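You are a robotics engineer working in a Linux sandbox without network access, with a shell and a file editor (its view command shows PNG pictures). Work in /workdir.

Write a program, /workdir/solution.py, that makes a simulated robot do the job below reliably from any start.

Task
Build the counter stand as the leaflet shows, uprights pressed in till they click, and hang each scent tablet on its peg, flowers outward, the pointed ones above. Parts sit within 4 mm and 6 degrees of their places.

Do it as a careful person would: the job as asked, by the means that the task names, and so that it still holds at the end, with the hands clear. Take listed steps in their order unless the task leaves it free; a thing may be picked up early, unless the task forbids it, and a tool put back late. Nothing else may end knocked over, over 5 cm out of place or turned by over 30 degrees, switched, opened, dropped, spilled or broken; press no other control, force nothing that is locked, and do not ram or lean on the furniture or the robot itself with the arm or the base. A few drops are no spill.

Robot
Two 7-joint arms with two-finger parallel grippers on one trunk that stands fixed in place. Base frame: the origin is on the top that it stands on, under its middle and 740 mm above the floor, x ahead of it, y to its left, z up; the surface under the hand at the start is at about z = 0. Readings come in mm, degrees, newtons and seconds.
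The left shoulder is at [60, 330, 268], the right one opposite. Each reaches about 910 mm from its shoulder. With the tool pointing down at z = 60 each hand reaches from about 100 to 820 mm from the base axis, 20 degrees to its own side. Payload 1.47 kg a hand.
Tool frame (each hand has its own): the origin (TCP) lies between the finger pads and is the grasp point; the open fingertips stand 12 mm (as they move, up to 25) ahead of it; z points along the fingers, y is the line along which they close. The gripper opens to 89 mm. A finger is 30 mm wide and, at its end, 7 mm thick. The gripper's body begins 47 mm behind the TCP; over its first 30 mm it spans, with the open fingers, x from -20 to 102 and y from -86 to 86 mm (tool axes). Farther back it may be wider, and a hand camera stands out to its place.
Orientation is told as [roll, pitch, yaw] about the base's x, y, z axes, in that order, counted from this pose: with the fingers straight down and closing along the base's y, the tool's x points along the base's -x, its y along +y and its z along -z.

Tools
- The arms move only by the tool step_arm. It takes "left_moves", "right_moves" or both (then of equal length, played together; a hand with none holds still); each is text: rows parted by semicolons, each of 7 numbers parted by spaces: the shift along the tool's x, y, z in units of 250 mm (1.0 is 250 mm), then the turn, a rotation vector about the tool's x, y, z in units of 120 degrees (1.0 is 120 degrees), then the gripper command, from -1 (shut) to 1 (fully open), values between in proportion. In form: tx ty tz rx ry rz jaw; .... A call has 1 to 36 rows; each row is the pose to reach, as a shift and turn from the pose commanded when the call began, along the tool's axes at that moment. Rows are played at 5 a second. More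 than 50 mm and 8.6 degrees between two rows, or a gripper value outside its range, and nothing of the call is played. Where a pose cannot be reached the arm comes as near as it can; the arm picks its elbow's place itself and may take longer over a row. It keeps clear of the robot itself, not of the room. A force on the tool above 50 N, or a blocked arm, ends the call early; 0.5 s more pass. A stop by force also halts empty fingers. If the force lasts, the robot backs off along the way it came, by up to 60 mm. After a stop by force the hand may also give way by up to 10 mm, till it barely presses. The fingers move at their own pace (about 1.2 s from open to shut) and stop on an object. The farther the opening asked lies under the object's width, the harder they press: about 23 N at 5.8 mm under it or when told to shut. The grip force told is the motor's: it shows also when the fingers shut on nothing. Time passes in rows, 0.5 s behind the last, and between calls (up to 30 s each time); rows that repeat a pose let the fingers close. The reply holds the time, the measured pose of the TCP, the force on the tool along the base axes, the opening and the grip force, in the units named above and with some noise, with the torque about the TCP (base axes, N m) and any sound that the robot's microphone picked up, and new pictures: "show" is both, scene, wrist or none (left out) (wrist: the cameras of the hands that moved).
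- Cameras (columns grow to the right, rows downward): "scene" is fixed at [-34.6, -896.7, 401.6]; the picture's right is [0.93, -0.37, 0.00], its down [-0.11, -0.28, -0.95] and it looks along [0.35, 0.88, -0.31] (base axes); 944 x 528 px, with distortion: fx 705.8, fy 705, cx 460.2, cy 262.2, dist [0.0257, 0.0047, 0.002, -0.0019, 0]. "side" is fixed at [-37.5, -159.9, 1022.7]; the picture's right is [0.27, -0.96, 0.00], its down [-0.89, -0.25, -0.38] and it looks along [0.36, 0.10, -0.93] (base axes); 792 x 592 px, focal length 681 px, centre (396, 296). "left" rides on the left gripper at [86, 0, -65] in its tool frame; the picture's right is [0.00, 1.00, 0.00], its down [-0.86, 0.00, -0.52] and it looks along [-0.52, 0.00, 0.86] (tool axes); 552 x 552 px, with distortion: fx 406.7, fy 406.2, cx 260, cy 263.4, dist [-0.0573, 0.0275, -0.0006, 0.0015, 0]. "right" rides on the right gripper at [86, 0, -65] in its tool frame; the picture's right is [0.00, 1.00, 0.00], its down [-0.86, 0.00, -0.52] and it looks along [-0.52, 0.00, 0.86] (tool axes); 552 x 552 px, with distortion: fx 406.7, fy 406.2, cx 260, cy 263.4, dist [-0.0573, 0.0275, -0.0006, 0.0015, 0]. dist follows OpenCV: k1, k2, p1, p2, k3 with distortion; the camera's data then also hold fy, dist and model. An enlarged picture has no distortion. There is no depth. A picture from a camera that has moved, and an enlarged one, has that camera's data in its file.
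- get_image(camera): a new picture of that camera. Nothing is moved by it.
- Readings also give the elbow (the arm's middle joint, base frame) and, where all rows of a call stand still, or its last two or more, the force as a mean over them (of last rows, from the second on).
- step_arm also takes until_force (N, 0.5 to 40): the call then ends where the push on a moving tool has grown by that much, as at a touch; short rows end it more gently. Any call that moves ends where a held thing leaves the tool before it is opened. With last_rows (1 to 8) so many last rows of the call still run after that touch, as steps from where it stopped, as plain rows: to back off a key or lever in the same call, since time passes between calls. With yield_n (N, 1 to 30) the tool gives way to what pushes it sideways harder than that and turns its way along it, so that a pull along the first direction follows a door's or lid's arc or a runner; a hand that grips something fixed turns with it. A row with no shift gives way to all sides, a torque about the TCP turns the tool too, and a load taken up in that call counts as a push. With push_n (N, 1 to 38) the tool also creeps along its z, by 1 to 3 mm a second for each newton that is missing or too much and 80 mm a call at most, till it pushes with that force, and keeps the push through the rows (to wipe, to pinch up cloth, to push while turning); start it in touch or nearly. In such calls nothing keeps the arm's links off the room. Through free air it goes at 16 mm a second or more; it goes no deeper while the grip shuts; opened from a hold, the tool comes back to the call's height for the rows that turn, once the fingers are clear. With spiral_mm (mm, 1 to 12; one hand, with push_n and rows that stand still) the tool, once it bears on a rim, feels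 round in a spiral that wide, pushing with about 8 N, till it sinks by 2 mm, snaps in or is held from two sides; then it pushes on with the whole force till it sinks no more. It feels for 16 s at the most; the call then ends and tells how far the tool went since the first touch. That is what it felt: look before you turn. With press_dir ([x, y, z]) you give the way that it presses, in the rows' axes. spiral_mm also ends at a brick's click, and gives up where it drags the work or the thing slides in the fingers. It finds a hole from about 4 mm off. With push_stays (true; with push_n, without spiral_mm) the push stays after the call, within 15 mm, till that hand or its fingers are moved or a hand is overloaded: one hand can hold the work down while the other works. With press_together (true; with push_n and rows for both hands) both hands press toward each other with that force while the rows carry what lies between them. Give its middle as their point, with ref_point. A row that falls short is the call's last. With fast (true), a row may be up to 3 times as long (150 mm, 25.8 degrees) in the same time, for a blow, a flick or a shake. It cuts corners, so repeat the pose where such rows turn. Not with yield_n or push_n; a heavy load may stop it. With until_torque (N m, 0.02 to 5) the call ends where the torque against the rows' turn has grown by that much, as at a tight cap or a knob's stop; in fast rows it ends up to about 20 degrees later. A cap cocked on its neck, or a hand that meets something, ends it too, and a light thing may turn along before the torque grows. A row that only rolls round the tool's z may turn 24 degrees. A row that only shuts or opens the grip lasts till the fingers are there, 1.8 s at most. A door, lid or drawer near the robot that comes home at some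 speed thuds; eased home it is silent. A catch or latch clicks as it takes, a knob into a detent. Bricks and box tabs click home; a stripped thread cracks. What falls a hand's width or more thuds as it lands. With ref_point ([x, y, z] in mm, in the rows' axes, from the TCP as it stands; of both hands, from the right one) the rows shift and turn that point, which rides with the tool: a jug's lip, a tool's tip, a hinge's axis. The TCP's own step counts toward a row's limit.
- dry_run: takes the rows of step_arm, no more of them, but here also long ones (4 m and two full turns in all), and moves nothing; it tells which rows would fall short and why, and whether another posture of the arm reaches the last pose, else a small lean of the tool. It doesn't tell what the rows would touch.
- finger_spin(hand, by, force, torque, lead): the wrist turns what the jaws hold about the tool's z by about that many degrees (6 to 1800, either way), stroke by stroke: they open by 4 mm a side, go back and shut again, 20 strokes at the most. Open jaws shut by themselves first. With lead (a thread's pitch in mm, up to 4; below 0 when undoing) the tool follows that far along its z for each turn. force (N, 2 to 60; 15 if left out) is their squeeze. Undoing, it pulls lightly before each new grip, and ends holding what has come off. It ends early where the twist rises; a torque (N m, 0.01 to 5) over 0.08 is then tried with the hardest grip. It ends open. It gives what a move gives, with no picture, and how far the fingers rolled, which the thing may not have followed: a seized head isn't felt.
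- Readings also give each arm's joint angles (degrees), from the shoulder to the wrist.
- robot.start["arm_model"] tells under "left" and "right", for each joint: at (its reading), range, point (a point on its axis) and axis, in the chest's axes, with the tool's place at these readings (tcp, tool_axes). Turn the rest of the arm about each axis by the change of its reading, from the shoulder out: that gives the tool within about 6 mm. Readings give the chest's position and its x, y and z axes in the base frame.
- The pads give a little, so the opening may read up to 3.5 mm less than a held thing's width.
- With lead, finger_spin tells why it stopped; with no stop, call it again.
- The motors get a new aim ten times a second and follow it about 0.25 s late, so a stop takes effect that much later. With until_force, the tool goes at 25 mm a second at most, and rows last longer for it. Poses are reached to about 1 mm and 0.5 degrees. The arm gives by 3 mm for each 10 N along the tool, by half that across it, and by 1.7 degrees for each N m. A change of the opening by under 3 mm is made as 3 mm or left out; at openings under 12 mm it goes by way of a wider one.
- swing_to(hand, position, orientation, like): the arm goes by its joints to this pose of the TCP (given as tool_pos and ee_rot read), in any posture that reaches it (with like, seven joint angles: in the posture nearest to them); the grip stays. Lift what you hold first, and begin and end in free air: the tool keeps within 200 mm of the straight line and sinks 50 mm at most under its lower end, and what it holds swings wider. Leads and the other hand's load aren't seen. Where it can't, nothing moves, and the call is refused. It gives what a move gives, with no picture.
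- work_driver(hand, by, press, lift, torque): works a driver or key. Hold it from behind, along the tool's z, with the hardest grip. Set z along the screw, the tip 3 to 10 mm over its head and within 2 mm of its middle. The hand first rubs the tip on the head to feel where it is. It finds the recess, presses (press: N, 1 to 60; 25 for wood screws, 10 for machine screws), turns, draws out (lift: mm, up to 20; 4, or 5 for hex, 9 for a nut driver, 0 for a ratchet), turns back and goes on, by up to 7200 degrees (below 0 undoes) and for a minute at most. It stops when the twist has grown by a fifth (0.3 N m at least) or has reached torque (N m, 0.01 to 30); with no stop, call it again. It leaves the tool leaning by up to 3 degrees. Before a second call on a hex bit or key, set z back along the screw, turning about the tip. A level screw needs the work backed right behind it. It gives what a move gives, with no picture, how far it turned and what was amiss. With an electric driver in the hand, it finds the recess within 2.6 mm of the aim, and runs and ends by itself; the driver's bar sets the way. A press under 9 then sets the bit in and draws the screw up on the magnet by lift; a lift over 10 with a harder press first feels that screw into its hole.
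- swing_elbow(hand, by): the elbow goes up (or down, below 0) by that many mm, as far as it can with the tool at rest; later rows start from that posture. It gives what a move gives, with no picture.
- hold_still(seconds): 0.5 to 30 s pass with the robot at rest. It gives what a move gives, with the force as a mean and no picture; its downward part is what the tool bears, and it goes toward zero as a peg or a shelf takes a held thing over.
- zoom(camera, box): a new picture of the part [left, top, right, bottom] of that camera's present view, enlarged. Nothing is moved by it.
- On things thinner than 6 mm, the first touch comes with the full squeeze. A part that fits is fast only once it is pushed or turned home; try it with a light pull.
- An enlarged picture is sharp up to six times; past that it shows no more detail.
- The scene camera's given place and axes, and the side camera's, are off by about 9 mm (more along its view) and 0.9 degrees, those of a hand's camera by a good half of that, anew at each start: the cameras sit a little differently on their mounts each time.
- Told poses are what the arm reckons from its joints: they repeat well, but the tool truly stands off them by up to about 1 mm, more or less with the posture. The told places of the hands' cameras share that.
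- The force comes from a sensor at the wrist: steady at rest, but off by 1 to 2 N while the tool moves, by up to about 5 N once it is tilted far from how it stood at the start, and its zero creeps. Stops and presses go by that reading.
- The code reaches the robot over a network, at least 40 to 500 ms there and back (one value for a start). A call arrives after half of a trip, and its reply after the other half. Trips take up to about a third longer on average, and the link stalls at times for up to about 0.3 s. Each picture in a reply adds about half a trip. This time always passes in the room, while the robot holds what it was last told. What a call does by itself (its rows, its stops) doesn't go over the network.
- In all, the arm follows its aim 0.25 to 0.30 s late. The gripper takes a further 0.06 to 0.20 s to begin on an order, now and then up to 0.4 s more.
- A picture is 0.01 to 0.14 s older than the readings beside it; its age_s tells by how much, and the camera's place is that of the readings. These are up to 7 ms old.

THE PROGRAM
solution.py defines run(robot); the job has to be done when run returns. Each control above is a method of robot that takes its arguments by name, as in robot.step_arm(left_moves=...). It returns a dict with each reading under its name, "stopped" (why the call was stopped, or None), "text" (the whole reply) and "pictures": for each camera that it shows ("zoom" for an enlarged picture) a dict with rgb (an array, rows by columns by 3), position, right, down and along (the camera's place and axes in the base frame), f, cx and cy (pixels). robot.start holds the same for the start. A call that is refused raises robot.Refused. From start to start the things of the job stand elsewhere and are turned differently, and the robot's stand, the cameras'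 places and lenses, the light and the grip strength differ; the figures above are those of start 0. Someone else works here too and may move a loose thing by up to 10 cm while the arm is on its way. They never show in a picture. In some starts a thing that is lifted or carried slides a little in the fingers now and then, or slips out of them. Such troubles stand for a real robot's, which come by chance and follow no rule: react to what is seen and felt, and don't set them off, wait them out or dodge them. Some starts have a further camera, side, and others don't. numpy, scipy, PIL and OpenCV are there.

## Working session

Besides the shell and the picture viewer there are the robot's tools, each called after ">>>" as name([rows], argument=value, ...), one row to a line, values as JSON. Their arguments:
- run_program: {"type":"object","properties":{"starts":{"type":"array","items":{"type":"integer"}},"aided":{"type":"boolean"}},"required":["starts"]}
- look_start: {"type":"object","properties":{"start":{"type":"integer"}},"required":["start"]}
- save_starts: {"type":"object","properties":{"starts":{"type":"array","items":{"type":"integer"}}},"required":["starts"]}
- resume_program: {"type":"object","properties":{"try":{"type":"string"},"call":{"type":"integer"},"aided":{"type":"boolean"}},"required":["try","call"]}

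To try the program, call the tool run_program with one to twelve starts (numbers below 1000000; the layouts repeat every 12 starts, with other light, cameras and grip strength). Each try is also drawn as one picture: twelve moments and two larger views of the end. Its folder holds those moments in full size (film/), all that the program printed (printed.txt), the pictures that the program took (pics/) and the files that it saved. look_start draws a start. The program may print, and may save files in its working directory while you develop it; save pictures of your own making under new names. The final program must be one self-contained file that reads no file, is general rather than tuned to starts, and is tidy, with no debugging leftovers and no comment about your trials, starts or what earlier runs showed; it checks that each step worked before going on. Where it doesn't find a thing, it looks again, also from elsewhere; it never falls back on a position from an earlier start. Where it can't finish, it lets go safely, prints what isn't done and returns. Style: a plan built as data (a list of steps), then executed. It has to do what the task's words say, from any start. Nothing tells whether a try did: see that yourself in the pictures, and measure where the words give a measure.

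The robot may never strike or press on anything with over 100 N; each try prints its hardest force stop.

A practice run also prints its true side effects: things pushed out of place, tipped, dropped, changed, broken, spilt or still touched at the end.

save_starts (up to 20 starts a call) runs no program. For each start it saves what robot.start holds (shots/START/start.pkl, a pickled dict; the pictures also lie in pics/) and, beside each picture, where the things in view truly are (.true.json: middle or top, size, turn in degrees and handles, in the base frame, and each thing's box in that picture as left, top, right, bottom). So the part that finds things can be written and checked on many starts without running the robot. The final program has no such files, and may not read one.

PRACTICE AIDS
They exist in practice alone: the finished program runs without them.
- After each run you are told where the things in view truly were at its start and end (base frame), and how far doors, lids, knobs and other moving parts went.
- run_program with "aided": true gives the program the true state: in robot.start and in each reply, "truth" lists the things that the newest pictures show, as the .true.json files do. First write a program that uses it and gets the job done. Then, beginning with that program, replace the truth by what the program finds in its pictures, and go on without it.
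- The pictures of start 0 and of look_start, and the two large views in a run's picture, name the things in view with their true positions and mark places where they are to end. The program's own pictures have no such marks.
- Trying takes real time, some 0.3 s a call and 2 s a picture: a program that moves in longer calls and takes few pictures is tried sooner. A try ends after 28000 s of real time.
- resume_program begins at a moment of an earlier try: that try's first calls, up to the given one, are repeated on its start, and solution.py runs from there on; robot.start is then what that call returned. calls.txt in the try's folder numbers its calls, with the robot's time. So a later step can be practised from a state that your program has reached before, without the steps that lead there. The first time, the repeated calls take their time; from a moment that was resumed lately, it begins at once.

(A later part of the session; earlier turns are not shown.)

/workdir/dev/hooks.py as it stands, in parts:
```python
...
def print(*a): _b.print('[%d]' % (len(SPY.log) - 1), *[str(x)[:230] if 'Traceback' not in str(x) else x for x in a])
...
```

View /workdir/tmp/ends035.png

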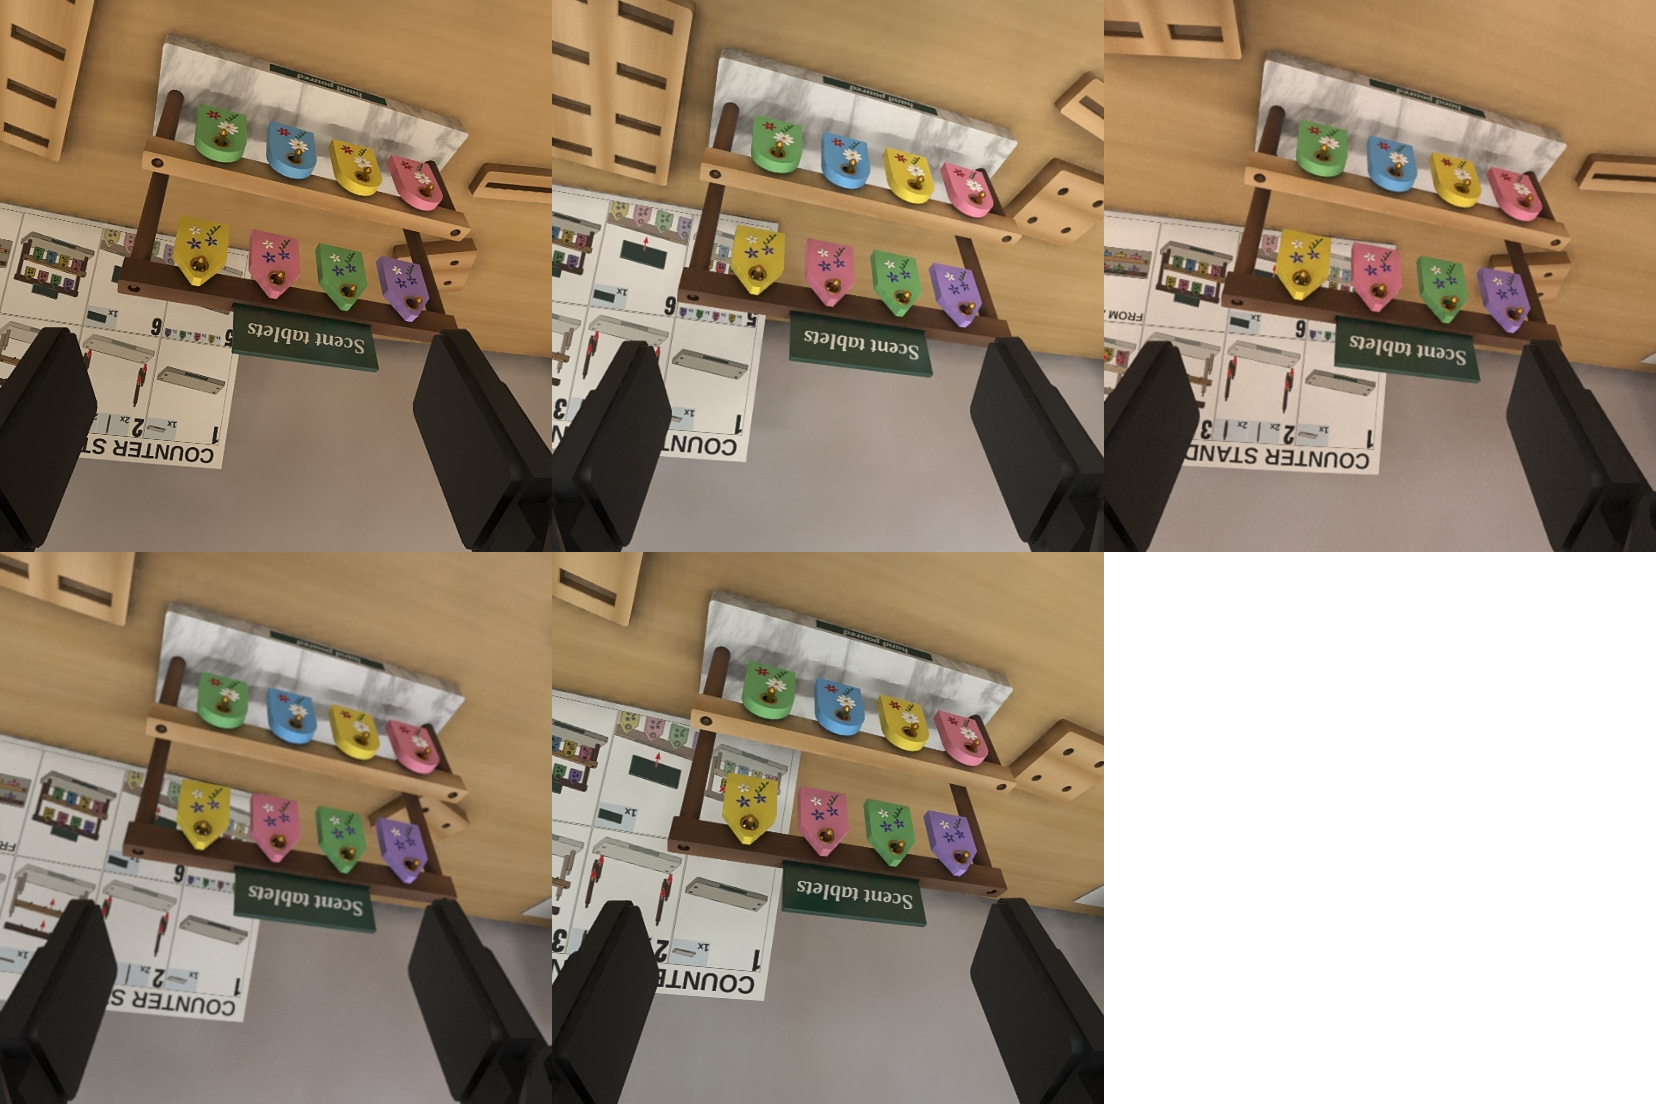

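>>> run_program(starts=[193,194,195,196,197])

```text
start 193: the program ran to its end; ended at 1073 s after 494 calls; force stops 0; side effects: none; picture: runs/036_start193/film.png
truly, at the start (base frame, mm): marble stand base middle [271.0, 79.0, 12.0], turned -113.0 degrees; plain peg rail middle [93.0, 68.0, 11.0], turned -85.0 degrees; arched scent tablet middle [397.0, -239.0, 37.0], turned -75.0 degrees; arched scent tablet middle [276.0, -202.0, 37.0], turned -75.0 degrees; arched scent tablet middle [430.0, -160.0, 37.0], turned -75.0 degrees; arched scent tablet middle [345.0, -253.0, 37.0], turned -75.0 degrees; slotted peg rail middle [462.0, 143.0, 11.0], turned -89.0 degrees; pointed scent tablet middle [294.0, -267.0, 37.0], turned -75.0 degrees; pointed scent tablet middle [448.0, -225.0, 37.0], turned -75.0 degrees; pointed scent tablet middle [327.0, -188.0, 37.0], turned -75.0 degrees; pointed scent tablet middle [379.0, -174.0, 37.0], turned -75.0 degrees; header sign middle [194.0, 337.0, 31.0], turned -58.0 degrees; short upright middle [326.0, 393.0, 65.0], turned -104.0 degrees; short upright middle [313.0, 339.0, 65.0], turned -104.0 degrees; tall upright middle [375.0, 381.0, 107.0], turned -104.0 degrees; tall upright middle [361.0, 327.0, 107.0], turned -104.0 degrees
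truly, at the end (base frame, mm): marble stand base middle [271.0, 79.0, 12.0], turned -113.0 degrees; plain peg rail middle [248.0, 89.0, 113.0], turned -113.0 degrees; arched scent tablet middle [280.0, 176.0, 89.0], turned -113.0 degrees; arched scent tablet middle [255.0, 120.0, 89.0], turned -113.0 degrees; arched scent tablet middle [231.0, 63.0, 89.0], turned -113.0 degrees; arched scent tablet middle [208.0, 5.0, 89.0], turned -113.0 degrees; slotted peg rail middle [298.0, 68.0, 197.0], turned -113.0 degrees; pointed scent tablet middle [330.0, 156.0, 174.0], turned -114.0 degrees; pointed scent tablet middle [306.0, 99.0, 174.0], turned -114.0 degrees; pointed scent tablet middle [281.0, 42.0, 174.0], turned -113.0 degrees; pointed scent tablet middle [256.0, -15.0, 174.0], turned -114.0 degrees; header sign middle [310.0, 64.0, 224.0], turned -114.0 degrees; short upright middle [315.0, 211.0, 65.0], turned -170.0 degrees; short upright middle [205.0, -42.0, 65.0], turned -101.0 degrees; tall upright middle [364.0, 189.0, 107.0], turned -141.0 degrees; tall upright middle [254.0, -64.0, 107.0], turned -137.0 degrees
mount the slotted rail: it isn't where it was
mount the green pointed tablet: it sits otherwise than was planned for
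mount the green pointed tablet: the hand was stopped on its way
the green pointed tablet has slipped from the fingers
The stand is built and the tablets are hung.

start 194: the program ran to its end; ended at 1072 s after 495 calls; force stops 0; side effects: none; picture: runs/036_start194/film.png
truly, at the start (base frame, mm): marble stand base middle [360.0, -24.0, 12.0], turned -86.0 degrees; plain peg rail middle [157.0, 8.0, 11.0], turned -112.0 degrees; arched scent tablet middle [373.0, -340.0, 37.0], turned -80.0 degrees; arched scent tablet middle [256.0, -291.0, 37.0], turned -80.0 degrees; arched scent tablet middle [414.0, -264.0, 37.0], turned -80.0 degrees; arched scent tablet middle [320.0, -349.0, 37.0], turned -80.0 degrees; slotted peg rail middle [540.0, 192.0, 11.0], turned 80.0 degrees; pointed scent tablet middle [267.0, -358.0, 37.0], turned -80.0 degrees; pointed scent tablet middle [425.0, -331.0, 37.0], turned -80.0 degrees; pointed scent tablet middle [308.0, -282.0, 37.0], turned -80.0 degrees; pointed scent tablet middle [361.0, -273.0, 37.0], turned -80.0 degrees; header sign middle [194.0, 248.0, 31.0], turned -103.0 degrees; short upright middle [395.0, 242.0, 65.0], turned -97.0 degrees; short upright middle [388.0, 186.0, 65.0], turned -97.0 degrees; tall upright middle [445.0, 236.0, 107.0], turned -97.0 degrees; tall upright middle [438.0, 180.0, 107.0], turned -97.0 degrees
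truly, at the end (base frame, mm): marble stand base middle [360.0, -24.0, 12.0], turned -86.0 degrees; plain peg rail middle [335.0, -26.0, 113.0], turned -86.0 degrees; arched scent tablet middle [324.0, 67.0, 89.0], turned -86.0 degrees; arched scent tablet middle [328.0, 5.0, 89.0], turned -86.0 degrees; arched scent tablet middle [333.0, -57.0, 89.0], turned -86.0 degrees; arched scent tablet middle [337.0, -119.0, 89.0], turned -86.0 degrees; slotted peg rail middle [389.0, -21.0, 197.0], turned -86.0 degrees; pointed scent tablet middle [378.0, 71.0, 173.0], turned -86.0 degrees; pointed scent tablet middle [382.0, 9.0, 173.0], turned -86.0 degrees; pointed scent tablet middle [386.0, -53.0, 173.0], turned -86.0 degrees; pointed scent tablet middle [391.0, -115.0, 173.0], turned -86.0 degrees; header sign middle [402.0, -20.0, 224.0], turned -86.0 degrees; short upright middle [357.0, -162.0, 65.0], turned -136.0 degrees; short upright middle [339.0, 113.0, 65.0], turned 35.0 degrees; tall upright middle [393.0, 117.0, 107.0], turned -135.0 degrees; tall upright middle [411.0, -159.0, 107.0], turned -92.0 degrees
mount the slotted rail: the hand was stopped on its way
the slotted rail has slipped from the fingers
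mount the purple pointed tablet: it sits otherwise than was planned for
The stand is built and the tablets are hung.

start 195: the program ran to its end; ended at 862 s after 395 calls; force stops 0; side effects: none; picture: runs/036_start195/film.png
truly, at the start (base frame, mm): marble stand base middle [414.0, -17.0, 12.0], turned -96.0 degrees; plain peg rail middle [222.0, -10.0, 11.0], turned -120.0 degrees; arched scent tablet middle [345.0, -352.0, 37.0], turned -105.0 degrees; arched scent tablet middle [260.0, -258.0, 37.0], turned -105.0 degrees; arched scent tablet middle [414.0, -300.0, 37.0], turned -105.0 degrees; arched scent tablet middle [293.0, -338.0, 37.0], turned -105.0 degrees; slotted peg rail middle [559.0, 169.0, 11.0], turned 102.0 degrees; pointed scent tablet middle [242.0, -324.0, 37.0], turned -105.0 degrees; pointed scent tablet middle [396.0, -366.0, 37.0], turned -105.0 degrees; pointed scent tablet middle [311.0, -272.0, 37.0], turned -105.0 degrees; pointed scent tablet middle [363.0, -286.0, 37.0], turned -105.0 degrees; header sign middle [276.0, 277.0, 31.0], turned -87.0 degrees; short upright middle [378.0, 278.0, 65.0], turned -99.0 degrees; short upright middle [369.0, 222.0, 65.0], turned -99.0 degrees; tall upright middle [428.0, 269.0, 107.0], turned -99.0 degrees; tall upright middle [418.0, 214.0, 107.0], turned -99.0 degrees
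truly, at the end (base frame, mm): marble stand base middle [414.0, -17.0, 12.0], turned -96.0 degrees; plain peg rail middle [389.0, -14.0, 113.0], turned -96.0 degrees; arched scent tablet middle [394.0, 79.0, 89.0], turned -96.0 degrees; arched scent tablet middle [387.0, 17.0, 89.0], turned -96.0 degrees; arched scent tablet middle [381.0, -45.0, 89.0], turned -96.0 degrees; arched scent tablet middle [374.0, -106.0, 89.0], turned -96.0 degrees; slotted peg rail middle [442.0, -19.0, 197.0], turned -96.0 degrees; pointed scent tablet middle [447.0, 74.0, 174.0], turned -96.0 degrees; pointed scent tablet middle [440.0, 12.0, 174.0], turned -96.0 degrees; pointed scent tablet middle [434.0, -50.0, 174.0], turned -96.0 degrees; pointed scent tablet middle [427.0, -111.0, 174.0], turned -96.0 degrees; header sign middle [455.0, -20.0, 224.0], turned -96.0 degrees; short upright middle [416.0, 122.0, 65.0], turned -128.0 degrees; short upright middle [388.0, -153.0, 65.0], turned -172.0 degrees; tall upright middle [469.0, 116.0, 107.0], turned -117.0 degrees; tall upright middle [442.0, -158.0, 107.0], turned -99.0 degrees
The stand is built and the tablets are hung.

start 196: the program ran to its end; ended at 919 s after 399 calls; force stops 0; side effects: none; picture: runs/036_start196/film.png
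truly, at the start (base frame, mm): marble stand base middle [387.0, -31.0, 12.0], turned -100.0 degrees; plain peg rail middle [255.0, -26.0, 11.0], turned -90.0 degrees; arched scent tablet middle [358.0, -334.0, 37.0], turned -93.0 degrees; arched scent tablet middle [255.0, -261.0, 37.0], turned -93.0 degrees; arched scent tablet middle [415.0, -269.0, 37.0], turned -93.0 degrees; arched scent tablet middle [305.0, -332.0, 37.0], turned -93.0 degrees; slotted peg rail middle [617.0, 161.0, 11.0], turned 72.0 degrees; pointed scent tablet middle [252.0, -329.0, 37.0], turned -93.0 degrees; pointed scent tablet middle [411.0, -337.0, 37.0], turned -93.0 degrees; pointed scent tablet middle [308.0, -264.0, 37.0], turned -93.0 degrees; pointed scent tablet middle [362.0, -266.0, 37.0], turned -93.0 degrees; header sign middle [212.0, 268.0, 31.0], turned -113.0 degrees; short upright middle [419.0, 300.0, 65.0], turned -70.0 degrees; short upright middle [439.0, 247.0, 65.0], turned -70.0 degrees; tall upright middle [466.0, 317.0, 107.0], turned -70.0 degrees; tall upright middle [486.0, 264.0, 107.0], turned -70.0 degrees
truly, at the end (base frame, mm): marble stand base middle [387.0, -31.0, 12.0], turned -100.0 degrees; plain peg rail middle [362.0, -27.0, 113.0], turned -100.0 degrees; arched scent tablet middle [374.0, 65.0, 89.0], turned -100.0 degrees; arched scent tablet middle [362.0, 5.0, 89.0], turned -100.0 degrees; arched scent tablet middle [352.0, -57.0, 89.0], turned -100.0 degrees; arched scent tablet middle [341.0, -117.0, 89.0], turned -100.0 degrees; slotted peg rail middle [415.0, -36.0, 197.0], turned -100.0 degrees; pointed scent tablet middle [428.0, 57.0, 173.0], turned -100.0 degrees; pointed scent tablet middle [416.0, -5.0, 173.0], turned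 -101.0 degrees; pointed scent tablet middle [406.0, -65.0, 173.0], turned -101.0 degrees; pointed scent tablet middle [395.0, -127.0, 173.0], turned -100.0 degrees; header sign middle [427.0, -38.0, 224.0], turned -100.0 degrees; short upright middle [399.0, 107.0, 65.0], turned -105.0 degrees; short upright middle [350.0, -165.0, 65.0], turned -73.0 degrees; tall upright middle [453.0, 97.0, 107.0], turned -98.0 degrees; tall upright middle [403.0, -174.0, 107.0], turned -98.0 degrees
The stand is built and the tablets are hung.

start 197: the program ran to its end; ended at 955 s after 460 calls; force stops 0; side effects: none; picture: runs/036_start197/film.png
truly, at the start (base frame, mm): marble stand base middle [367.0, -5.0, 12.0], turned -84.0 degrees; plain peg rail middle [193.0, 68.0, 11.0], turned 77.0 degrees; arched scent tablet middle [286.0, -342.0, 37.0], turned -85.0 degrees; arched scent tablet middle [174.0, -283.0, 37.0], turned -85.0 degrees; arched scent tablet middle [334.0, -270.0, 37.0], turned -85.0 degrees; arched scent tablet middle [233.0, -346.0, 37.0], turned -85.0 degrees; slotted peg rail middle [482.0, -20.0, 11.0], turned -90.0 degrees; pointed scent tablet middle [180.0, -351.0, 37.0], turned -85.0 degrees; pointed scent tablet middle [339.0, -338.0, 37.0], turned -85.0 degrees; pointed scent tablet middle [227.0, -279.0, 37.0], turned -85.0 degrees; pointed scent tablet middle [281.0, -274.0, 37.0], turned -85.0 degrees; header sign middle [290.0, 265.0, 31.0], turned -86.0 degrees; short upright middle [374.0, 276.0, 65.0], turned -82.0 degrees; short upright middle [382.0, 220.0, 65.0], turned -82.0 degrees; tall upright middle [424.0, 282.0, 107.0], turned -82.0 degrees; tall upright middle [431.0, 227.0, 107.0], turned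 -82.0 degrees
truly, at the end (base frame, mm): marble stand base middle [367.0, -5.0, 12.0], turned -84.0 degrees; plain peg rail middle [342.0, -8.0, 113.0], turned -84.0 degrees; arched scent tablet middle [327.0, 84.0, 89.0], turned -84.0 degrees; arched scent tablet middle [334.0, 22.0, 89.0], turned -84.0 degrees; arched scent tablet middle [341.0, -40.0, 89.0], turned -84.0 degrees; arched scent tablet middle [347.0, -101.0, 89.0], turned -84.0 degrees; slotted peg rail middle [396.0, -2.0, 197.0], turned -84.0 degrees; pointed scent tablet middle [382.0, 90.0, 173.0], turned -84.0 degrees; pointed scent tablet middle [388.0, 29.0, 173.0], turned -83.0 degrees; pointed scent tablet middle [395.0, -33.0, 173.0], turned -84.0 degrees; pointed scent tablet middle [401.0, -95.0, 173.0], turned -84.0 degrees; header sign middle [408.0, 0.0, 224.0], turned -84.0 degrees; short upright middle [370.0, -144.0, 65.0], turned -88.0 degrees; short upright middle [341.0, 131.0, 65.0], turned -39.0 degrees; tall upright middle [424.0, -138.0, 107.0], turned -130.0 degrees; tall upright middle [394.0, 136.0, 107.0], turned -52.0 degrees
The stand is built and the tablets are hung.
```

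```bash
cd /workdir; export OMP_NUM_THREADS=1; python3 -c "
from PIL import Image
import glob
W=Image.new('RGB',(552*3,552*2),'white')
for k,s in enumerate((193,194,195,196,197)):
    f=sorted(glob.glob(f'runs/036_start{s}/pics/*.png'))[-1]
    W.paste(Image.open(f).convert('RGB').rotate(180),((k%3)*552,(k//3)*552))
W.save('tmp/ends036.png')
"
```

```text
(no output)
```

View /workdir/tmp/ends036.png

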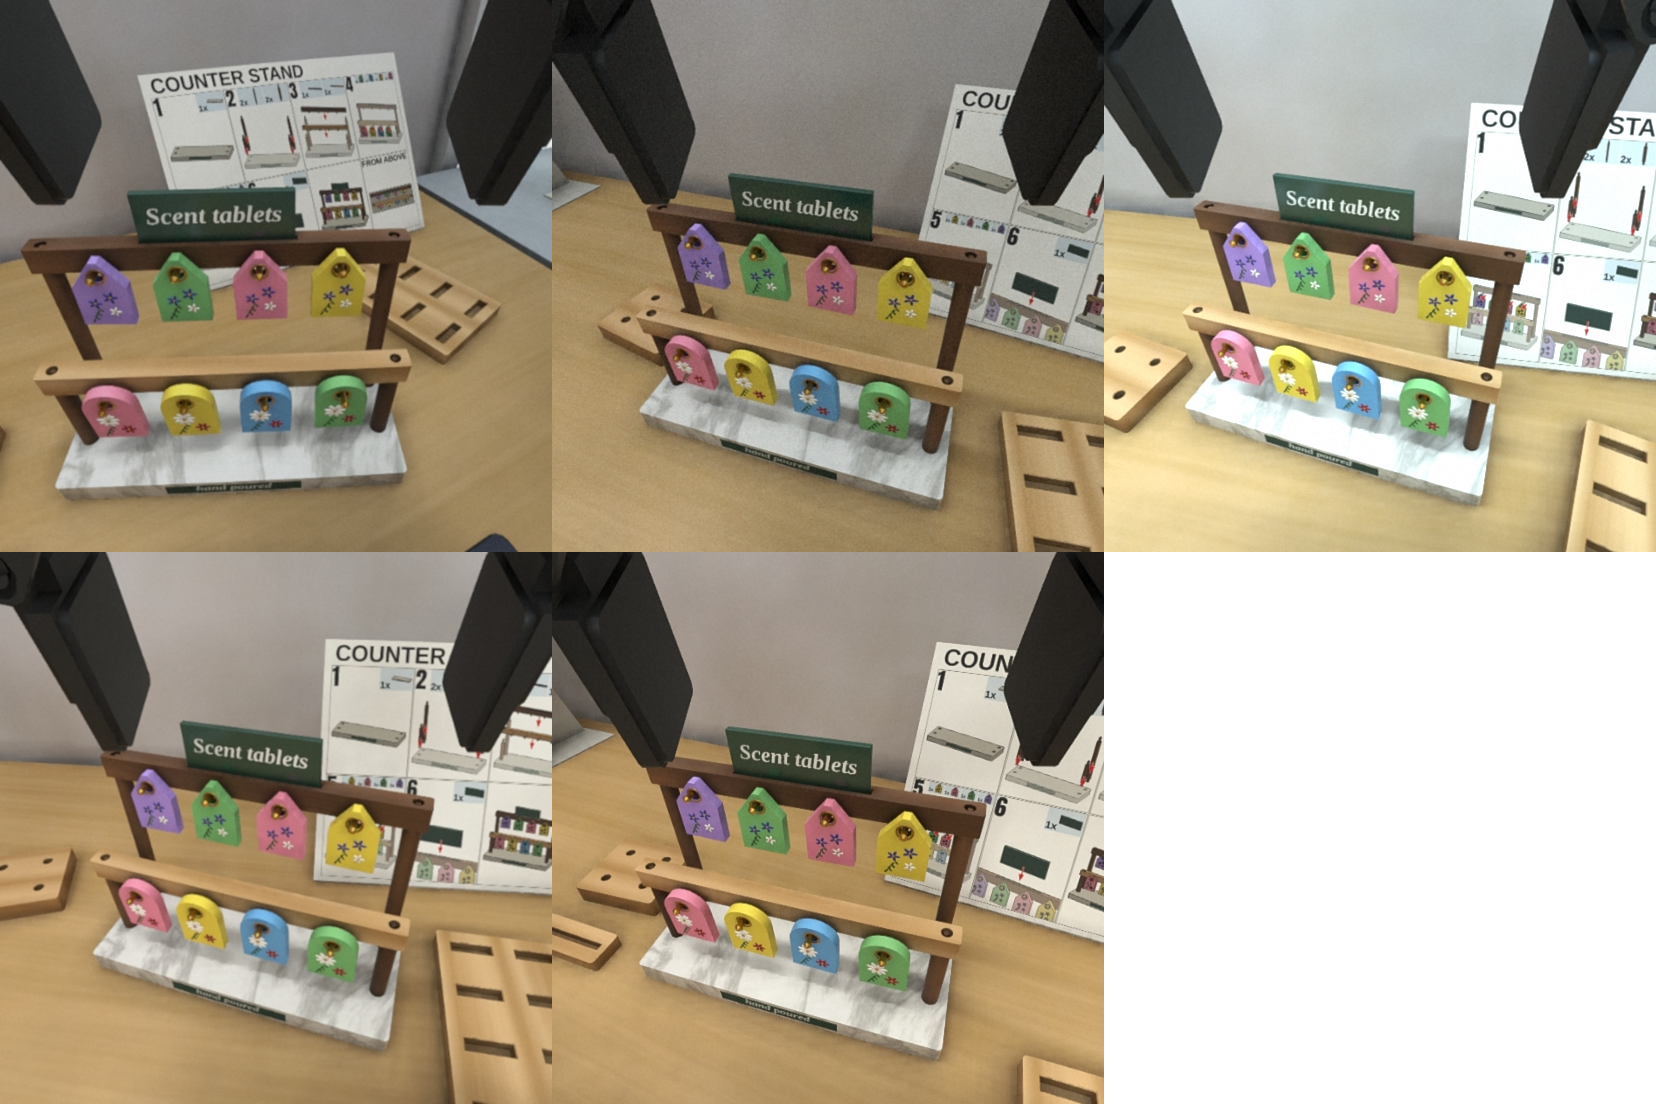

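```bash
cd /workdir; export OMP_NUM_THREADS=1; python3 - <<'E'
import numpy as np
ends={
193:((271,79,-113),[(248,89,113,-113),(280,176,89,-113),(255,120,89,-113),(231,63,89,-113),(208,5,89,-113),(298,68,197,-113),(330,156,174,-114),(306,99,174,-114),(281,42,174,-113),(256,-15,174,-114),(310,64,224,-114)]),
194:((360,-24,-86),[(335,-26,113,-86),(324,67,89,-86),(328,5,89,-86),(333,-57,89,-86),(337,-119,89,-86),(389,-21,197,-86),(378,71,173,-86),(382,9,173,-86),(386,-53,173,-86),(391,-115,173,-86),(402,-20,224,-86)]),
195:((414,-17,-96),[(389,-14,113,-96),(394,79,89,-96),(387,17,89,-96),(381,-45,89,-96),(374,-106,89,-96),(442,-19,197,-96),(447,74,174,-96),(440,12,174,-96),(434,-50,174,-96),(427,-111,174,-96),(455,-20,224,-96)]),
196:((387,-31,-100),[(362,-27,113,-100),(374,65,89,-100),(362,5,89,-100),(352,-57,89,-100),(341,-117,89,-100),(415,-36,197,-100),(428,57,173,-100),(416,-5,173,-101),(406,-65,173,-101),(395,-127,173,-100),(427,-38,224,-100)]),
197:((367,-5,-84),[(342,-8,113,-84),(327,84,89,-84),(334,22,89,-84),(341,-40,89,-84),(347,-101,89,-84),(396,-2,197,-84),(382,90,173,-84),(388,29,173,-83),(395,-33,173,-84),(401,-95,173,-84),(408,0,224,-84)])}
for s,((bx,by,a),ps) in ends.items():
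    c,n=np.cos(np.radians(a)),np.sin(np.radians(a))
    print(s,[ (round(c*(x-bx)+n*(y-by)),round(-n*(x-bx)+c*(y-by)),z,t-a) for x,y,z,t in ps])
E
head -5 runs/036_start193/calls.txt | cut -c1-250; for d in runs/035_* runs/036_*; do echo $d $(grep -ci -E "click|snap" $d/calls.txt) $(cmp $d/solution.py solution.py && echo same); done
grep -n -i -E "open\(|pickle|imwrite|\.save|debug|truth|trial|start [0-9]|environ|todo|import " solution.py; python3 -m pyflakes solution.py 2>&1 | head; sed -n 1,40p solution.py; grep -n "#" solution.py | cut -c1-170
```

```text
193 [(0, -25, 113, 0), (-93, -30, 89, 0), (-31, -31, 89, 0), (30, -31, 89, 0), (93, -29, 89, 0), (0, 29, 197, 0), (-94, 24, 174, -1), (-32, 24, 174, -1), (30, 24, 174, 0), (92, 23, 174, -1), (-1, 42, 224, -1)]
194 [(0, -25, 113, 0), (-93, -30, 89, 0), (-31, -30, 89, 0), (31, -29, 89, 0), (93, -30, 89, 0), (-1, 29, 197, 0), (-94, 25, 173, 0), (-31, 24, 173, 0), (31, 24, 173, 0), (93, 25, 173, 0), (-1, 42, 224, 0)]
195 [(0, -25, 113, 0), (-93, -30, 89, 0), (-31, -30, 89, 0), (31, -30, 89, 0), (93, -30, 89, 0), (-1, 28, 197, 0), (-94, 23, 174, 0), (-32, 23, 174, 0), (31, 23, 174, 0), (92, 23, 174, 0), (-1, 41, 224, 0)]
196 [(0, -25, 113, 0), (-92, -29, 89, 0), (-31, -31, 89, 0), (32, -30, 89, 0), (93, -30, 89, 0), (0, 28, 197, 0), (-94, 25, 173, 0), (-31, 24, 173, -1), (30, 25, 173, -1), (93, 25, 173, 0), (0, 41, 224, 0)]
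197 [(0, -25, 113, 0), (-93, -30, 89, 0), (-30, -30, 89, 0), (32, -30, 89, 0), (93, -30, 89, 0), (0, 29, 197, 0), (-93, 25, 173, 0), (-32, 24, 173, 1), (31, 25, 173, 0), (93, 24, 173, 0), (-1, 41, 224, 0)]
1 1.2 s step_arm
2 3.1 s step_arm
3 6.3 s swing_to
4 8.3 s swing_to
5 10.4 s swing_to
runs/035_start188 0 same
runs/035_start189 0 same
runs/035_start190 0 same
runs/035_start191 0 same
runs/035_start192 0 same
runs/036_start193 0 same
runs/036_start194 0 same
runs/036_start195 0 same
runs/036_start196 0 same
runs/036_start197 0 same
9:import contextlib
10:import copy
11:import functools
12:import itertools
13:from dataclasses import dataclass, field
15:import cv2
16:import numpy as np
17:from scipy.optimize import least_squares
18:from scipy.sparse.csgraph import dijkstra
19:from scipy.spatial.transform import Rotation
1858:        def is_open(shift):
python3.13: No module named pyflakes
"""Builds the counter stand and hangs the scent tablets on it.

Every part has a small edge model that is fitted to the hand cameras' pictures:
where it stands, how it sits in the fingers, and where it has come to rest. Arm
moves are simulated against these models before they are played. The job itself
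is the list of steps in build_plan. Lengths are in mm, angles in degrees,
and poses are 4 x 4 matrices in the robot's base frame.
"""
import contextlib
import copy
import functools
import itertools
from dataclasses import dataclass, field

import cv2
import numpy as np
from scipy.optimize import least_squares
from scipy.sparse.csgraph import dijkstra
from scipy.spatial.transform import Rotation

X, Y, Z = np.eye(3)
HANDS = ("left", "right")


# ---------------------------------------------------------------- geometry

def move_by(x=0.0, y=0.0, z=0.0):
    pose = np.eye(4)
    pose[:3, 3] = x, y, z
    return pose


def turn(rotvec, about=(0, 0, 0)):
    """A turn by a rotation vector in degrees, about a point."""
    pose = np.eye(4)
    pose[:3, :3] = cv2.Rodrigues(np.radians(np.asarray(rotvec, float)))[0]
    pose[:3, 3] = about - pose[:3, :3] @ about
    return pose


25:# ---------------------------------------------------------------- geometry
187:# ---------------------------------------------------------------- what the parts look like
190:SOCKET_X = 138.0                          # the uprights stand this far from the middle
191:ROW_Y = {"lower": -12.0, "upper": 42.0}   # the rails' lines on the base
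192:RAIL_Z = {"lower": 102.0, "upper": 186.0}  # the uprights' shoulders, which carry the rails
195:PEG_Z, PEG_TIP = 8.5, 35.0                # above the rail's foot, ahead of its middle
198:HANG_AHEAD, HANG_DROP = 18.0, 3.0         # a hanging tablet's eyelet: ahead of the rail, under the peg
275:FACING_FRONT = turn(90 * X)   # an outline's y becomes z, and its face looks along -y
340:# ---------------------------------------------------------------- the hand
384:# ---------------------------------------------------------------- pictures
387:EDGE_NOISE, EDGE_BIAS = 2.0, 1.0   # in pixels
389:# Each colour as lit and as shaded, and how far it may stray: the logarithms of red over
390:# green, green over blue and brightness, all relative to the wooden top.
516:# ---------------------------------------------------------------- fitting a shape to pictures
745:# ---------------------------------------------------------------- searching the table
836:# ---------------------------------------------------------------- the arms
838:SHOULDER, UPPER_ARM, ELBOW, WRIST, FLANGE = 1, 2, 3, 5, 6   # joints whose points are used
841:CLEARANCE = 25.0                  # what a swinging arm keeps from everything
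842:PARKED = (-160, 18, 65, 80, 0, 85, 90)   # out to the side, with the shoulder's bulge turned away
843:RAISED = (-20, 0, 70, 0, 120)            # the middle joints, with the hand high up and near the shoulder
844:ESCAPES = (50 * Z, 110 * Z, 190 * Z, 280 * Z, 35 * X, 35 * X + 150 * Z)   # shifts toward free air
863:        self.column = Solids.rod(foot, self.shoulder, 80)   # with the room that the robot keeps from it
866:        self.held = self.grip = self.pinch = None   # the part in the fingers, its pose there, its width
867:        self.way_out = []                           # the poses that lead back into free air
868:        self.resting = False                        # whether it is parked
869:        self.barred = []                            # postures that it couldn't be brought to
1209:# ---------------------------------------------------------------- the parts and how they are handled
1211:UNUSUAL = 10.0   # grasps that cost this much are only thought of when no other will do
1249:    holder = Solids()                 # what it stands in when it is as supplied
1250:    supplied = np.eye(4)              # how it then stands
1251:    rests = ()                        # the other ways in which it can rest on the table
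1252:    leans = ()                        # and the ways in which it may lean on something
1253:    turns = (np.eye(4),)              # the turns that leave it looking the same
1254:    play = (6, 6, 0.7, 0.2, 0.2, 2)   # how far it may be from where it was last seen
1255:    guesses = 3                       # how many places a search tries for it
1256:    marks = np.zeros((1, 3))          # the points, from its centre, by which its place is judged
1261:        self.last_seen = None         # its pose when it was lost from sight
1301:    back = np.zeros(3)                # the way that its back faces, once that is known
1314:    way_in = ()                       # offsets from the seat: free air, the entry, the end
1315:    release = 6.0                     # how much wider the fingers go to let it go
1316:    slack = (1, 1, 5, 1, 1, 1)        # how far it may be from its seat once it is let go there
1317:    tolerance = (3.0, 4.0)            # how near its seat it has to be seen: mm and degrees
1318:    secure = True                     # false while it still has to click
1319:    returnable = False                # whether it goes back into its holder as into its seat
1324:        self.home = None              # where it was taken from its holder, if it can go back there
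1393:                           for y in range(-13, -33, -2)])   # across a peg, upright and upside down
1407:        span, slant = 2 * PEG_XS[2] + 6, unit(Y + Z)   # by the middle pegs, to roll it from its head onto its back
1409:        for x, tilt in ((0, 0), (0, -30), (0, 30), (-61.5, 20), (61.5, -20)):   # to carry it upside down
1577:# ---------------------------------------------------------------- what is known about the table
1579:AREA = ((60, -620), (760, 520))   # the part of the top that is searched
1582:    Solids.rod(0 * Z, 55 * Z, 52), Solids.box((-150, -32, 85), (73, 32, 112), 6),               # the mast's foot
1583:    Solids.box((-200, -45, 0), (20, 45, 1200)),                                                 # the mast
1584:    Solids.box((715, -1500, 0), (1000, 1500, 2000)),                                            # the wall
1585:    Solids.box((130, 530, 0), (900, 1500, 90)), Solids.box((500, 530, 0), (900, 1500, 280))])   # others' work
1587:SURE, PLAIN = 0.5, 0.77           # the qualities from which a fit counts, and is beyond doubt
1705:# ---------------------------------------------------------------- choosing grasps and ways
1709:LEVEL = 0.1   # the most that the fingers may point upward
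1741:        self.daring = 0.0   # grows with each setback, so that the next choices are other ones
1920:# ---------------------------------------------------------------- the job
1922:ATTEMPTS, PATIENCE = 12, 50   # the setbacks to put up with in one step, and in the whole job
1923:OVERVIEW = ((280, 370, 25), (510, 340, 3), (480, 40, 0), (210, 50, 28))   # x, y on the arm's side, pitch
1924:ROUND_THE_BASE = ((-40, -5), (-90, 25), (90, 25), (40, -5))               # yaw, pitch
1925:GRIP_PLAYS = ((0.8, 0.6, 0.8, 0.3, 0.5, 0.3), (6, 0.7, 8, 0.5, 8, 0.5))   # as it was taken, or slid
1926:SUPPORT_PLAYS = ((2, 2, 1, 0.2, 0.2, 0.5), (0.7, 0.7, 0.5, 0.1, 0.1, 0.2))  # at first sight, and close up
1927:FAINT, MATCHES, EXACT = 0.3, 0.55, 0.85   # scores of a thing that is seen where it is expected
1943:        self.views = []     # the pictures of the table as it was found
1944:        self.suits = None   # tells whether the part in hand could be mounted from a pose on the table
1945:        self.tries = 0      # how often the part in hand has been brought to its seat
1948:    # -- getting about
1975:    # -- looking
2092:    # -- taking and leaving
2215:    # -- the steps
2284:        for k in self.random.permutation(len(parts)):   # one may lie in another's way
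2324:    vital: bool = True   # whether the later steps build on it
```

```bash
cd /workdir; wc -l src/*; grep -n "^class \|^def \|    def " src/0[4-7]*.py | cut -c1-140
```

```text
   184 src/01_geometry.py
   197 src/02_shapes.py
   361 src/03_vision.py
    91 src/04_search.py
   373 src/05_arm.py
   368 src/06_parts.py
   128 src/07_scene.py
   215 src/08_planning.py
   439 src/09_job.py
  2356 total
src/04_search.py:5:class Atlas:
src/04_search.py:9:    def __init__(self, views, low, high):
src/04_search.py:15:    def level(self, z):
src/04_search.py:34:    def template(self, shape, rest):
src/04_search.py:36:        def some(rows, count):
src/04_search.py:55:    def scan(self, shape, rest, count):
src/04_search.py:81:def best_views(shape, pose, views, others, count):
src/05_arm.py:15:class Arm:
src/05_arm.py:18:    def __init__(self, name, start):
src/05_arm.py:38:    def read(self, reply):
src/05_arm.py:39:        def reading(key):
src/05_arm.py:45:    def chain(self, joints):
src/05_arm.py:58:    def solve(self, joints, pose, swivels=None, rounds=8):
src/05_arm.py:81:    def postures(self, pose):
src/05_arm.py:99:    def strain(self, path):
src/05_arm.py:105:    def leeway(self, joints):
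src/05_arm.py:111:    def follow(self, joints, poses):
src/05_arm.py:121:    def links(self, joints):
src/05_arm.py:129:    def hand(self, opening, load=None):
src/05_arm.py:135:    def load(self):
src/05_arm.py:139:    def down(self):
src/05_arm.py:143:    def holds(self):
src/05_arm.py:146:    def trunk(self, joints):
src/05_arm.py:151:    def solids(self, joints):
src/05_arm.py:158:    def gaps(self, path, room, hand=None):
src/05_arm.py:173:def finger_balls(opening):
src/05_arm.py:177:def between(start, end, step=20.0, angle=6.0):
src/05_arm.py:185:def through(poses, step=20.0, angle=6.0):
src/05_arm.py:189:def hand_gap(hand, poses, room):
src/05_arm.py:199:def line_up(arm, poses, room):
src/05_arm.py:208:def swing_is_clear(arm, start, end, room, hand, wanted):
src/05_arm.py:217:def shortest_chain(nodes, is_clear):
src/05_arm.py:238:def route(arm, goal, room, random):
src/05_arm.py:243:    def wanted(tool):
src/05_arm.py:246:    def is_clear(start, end):
src/05_arm.py:263:def short_legs(arm, start, end):
src/05_arm.py:273:class Setback(Exception):
src/05_arm.py:277:class NoWay(Setback):
src/05_arm.py:281:class Rig:
src/05_arm.py:284:    def __init__(self, robot):
src/05_arm.py:289:    def other(self, arm):
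src/05_arm.py:292:    def note(self, reply):
src/05_arm.py:297:    def play(self, arm, poses, **options):
src/05_arm.py:315:    def glide(self, arm, *poses, step=25.0, **options):
src/05_arm.py:323:    def move(self, arm, *poses):
src/05_arm.py:328:    def ease(self, arm, *poses, force=8.0):
src/05_arm.py:333:    def set_fingers(self, arm, opening):
src/05_arm.py:337:    def look(self, arm, at_load=False):
src/05_arm.py:345:    def swing(self, arm, joints, pose=None, splits=3):
src/05_arm.py:361:    def travel(self, arm, joints, pose, room):
src/06_parts.py:9:class Grasp:
src/06_parts.py:17:def grasps_at(point, closing, approach, width, opening, cost):
src/06_parts.py:23:def slanted(direction, about, angle):
src/06_parts.py:27:def grasps_lying(floor, closing, down, leans, width, opening, cost=UNUSUAL):
src/06_parts.py:37:def stands(pose):
src/06_parts.py:41:class Thing:
src/06_parts.py:52:    def __init__(self, name, shape):
src/06_parts.py:57:    def lose(self, pose):
src/06_parts.py:60:    def expected(self):
src/06_parts.py:64:    def centre(self, pose):
src/06_parts.py:67:    def in_holder(self, pose):
src/06_parts.py:70:    def play_at(self, pose):
src/06_parts.py:73:    def lies(self):
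src/06_parts.py:78:    def both_ways(self, pose):
src/06_parts.py:82:    def oriented(self, pose, views, others):
src/06_parts.py:86:    def miss(self, pose, goal):
src/06_parts.py:88:        def angle(turned):
src/06_parts.py:94:class Base(Thing):
src/06_parts.py:97:    def oriented(self, pose, views, others):
src/06_parts.py:101:class Leaflet(Thing):
src/06_parts.py:106:class Part(Thing):
src/06_parts.py:115:    def __init__(self, name, shape, support, seat):
src/06_parts.py:121:    def goal(self):
src/06_parts.py:124:    def expected(self):
src/06_parts.py:128:    def stopovers(self):
src/06_parts.py:133:    def short_of(arm, goal):
src/06_parts.py:138:    def tool_at(arm, goal, offset):
src/06_parts.py:142:    def feel_for_hole(rig, arm, force):
src/06_parts.py:146:class Upright(Part):
src/06_parts.py:158:    def __init__(self, name, length, support, seat):
src/06_parts.py:164:    def insert(self, rig, arm, goal):
src/06_parts.py:179:class Rail(Part):
src/06_parts.py:189:    def __init__(self, name, slotted, support, seat):
src/06_parts.py:206:    def overturned(self, pose, views, others):
src/06_parts.py:223:    def oriented(self, pose, views, others):
src/06_parts.py:230:    def insert(self, rig, arm, goal):
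src/06_parts.py:242:class Tablet(Part):
src/06_parts.py:256:    def __init__(self, name, pointed, colour, support, peg):
src/06_parts.py:276:    def both_ways(self, pose):
src/06_parts.py:279:    def stopovers(self):
src/06_parts.py:283:    def flowers(self, pose, views, others):
src/06_parts.py:302:    def oriented(self, pose, views, others):
src/06_parts.py:305:    def insert(self, rig, arm, goal):
src/06_parts.py:318:class Sign(Part):
src/06_parts.py:330:    def __init__(self, name, support):
src/06_parts.py:335:    def oriented(self, pose, views, others):
src/06_parts.py:339:    def insert(self, rig, arm, goal):
src/06_parts.py:344:        def corner():
src/06_parts.py:347:        def held_at(x, y, z, tilt=6.0):
src/06_parts.py:350:        def dip(x, y, start):
src/07_scene.py:16:class Scene:
src/07_scene.py:19:    def __init__(self):
src/07_scene.py:26:    def solids(self, *without, holders=True):
src/07_scene.py:31:    def room(self, *without):
src/07_scene.py:43:    def put(self, thing, pose):
src/07_scene.py:52:    def hiding(self, thing, pose):
src/07_scene.py:57:    def refit(self, thing, pose, views, spread=None, also=Solids()):
src/07_scene.py:66:    def spot_base(self, views):
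src/07_scene.py:76:    def sightings(self, thing, atlas, fallen):
src/07_scene.py:87:    def is_possible(self, thing, pose):
src/07_scene.py:94:    def find(self, things, views, fallen=True):
src/07_scene.py:114:def stand_parts(base):
src/07_scene.py:116:    def upright(row, side):
```

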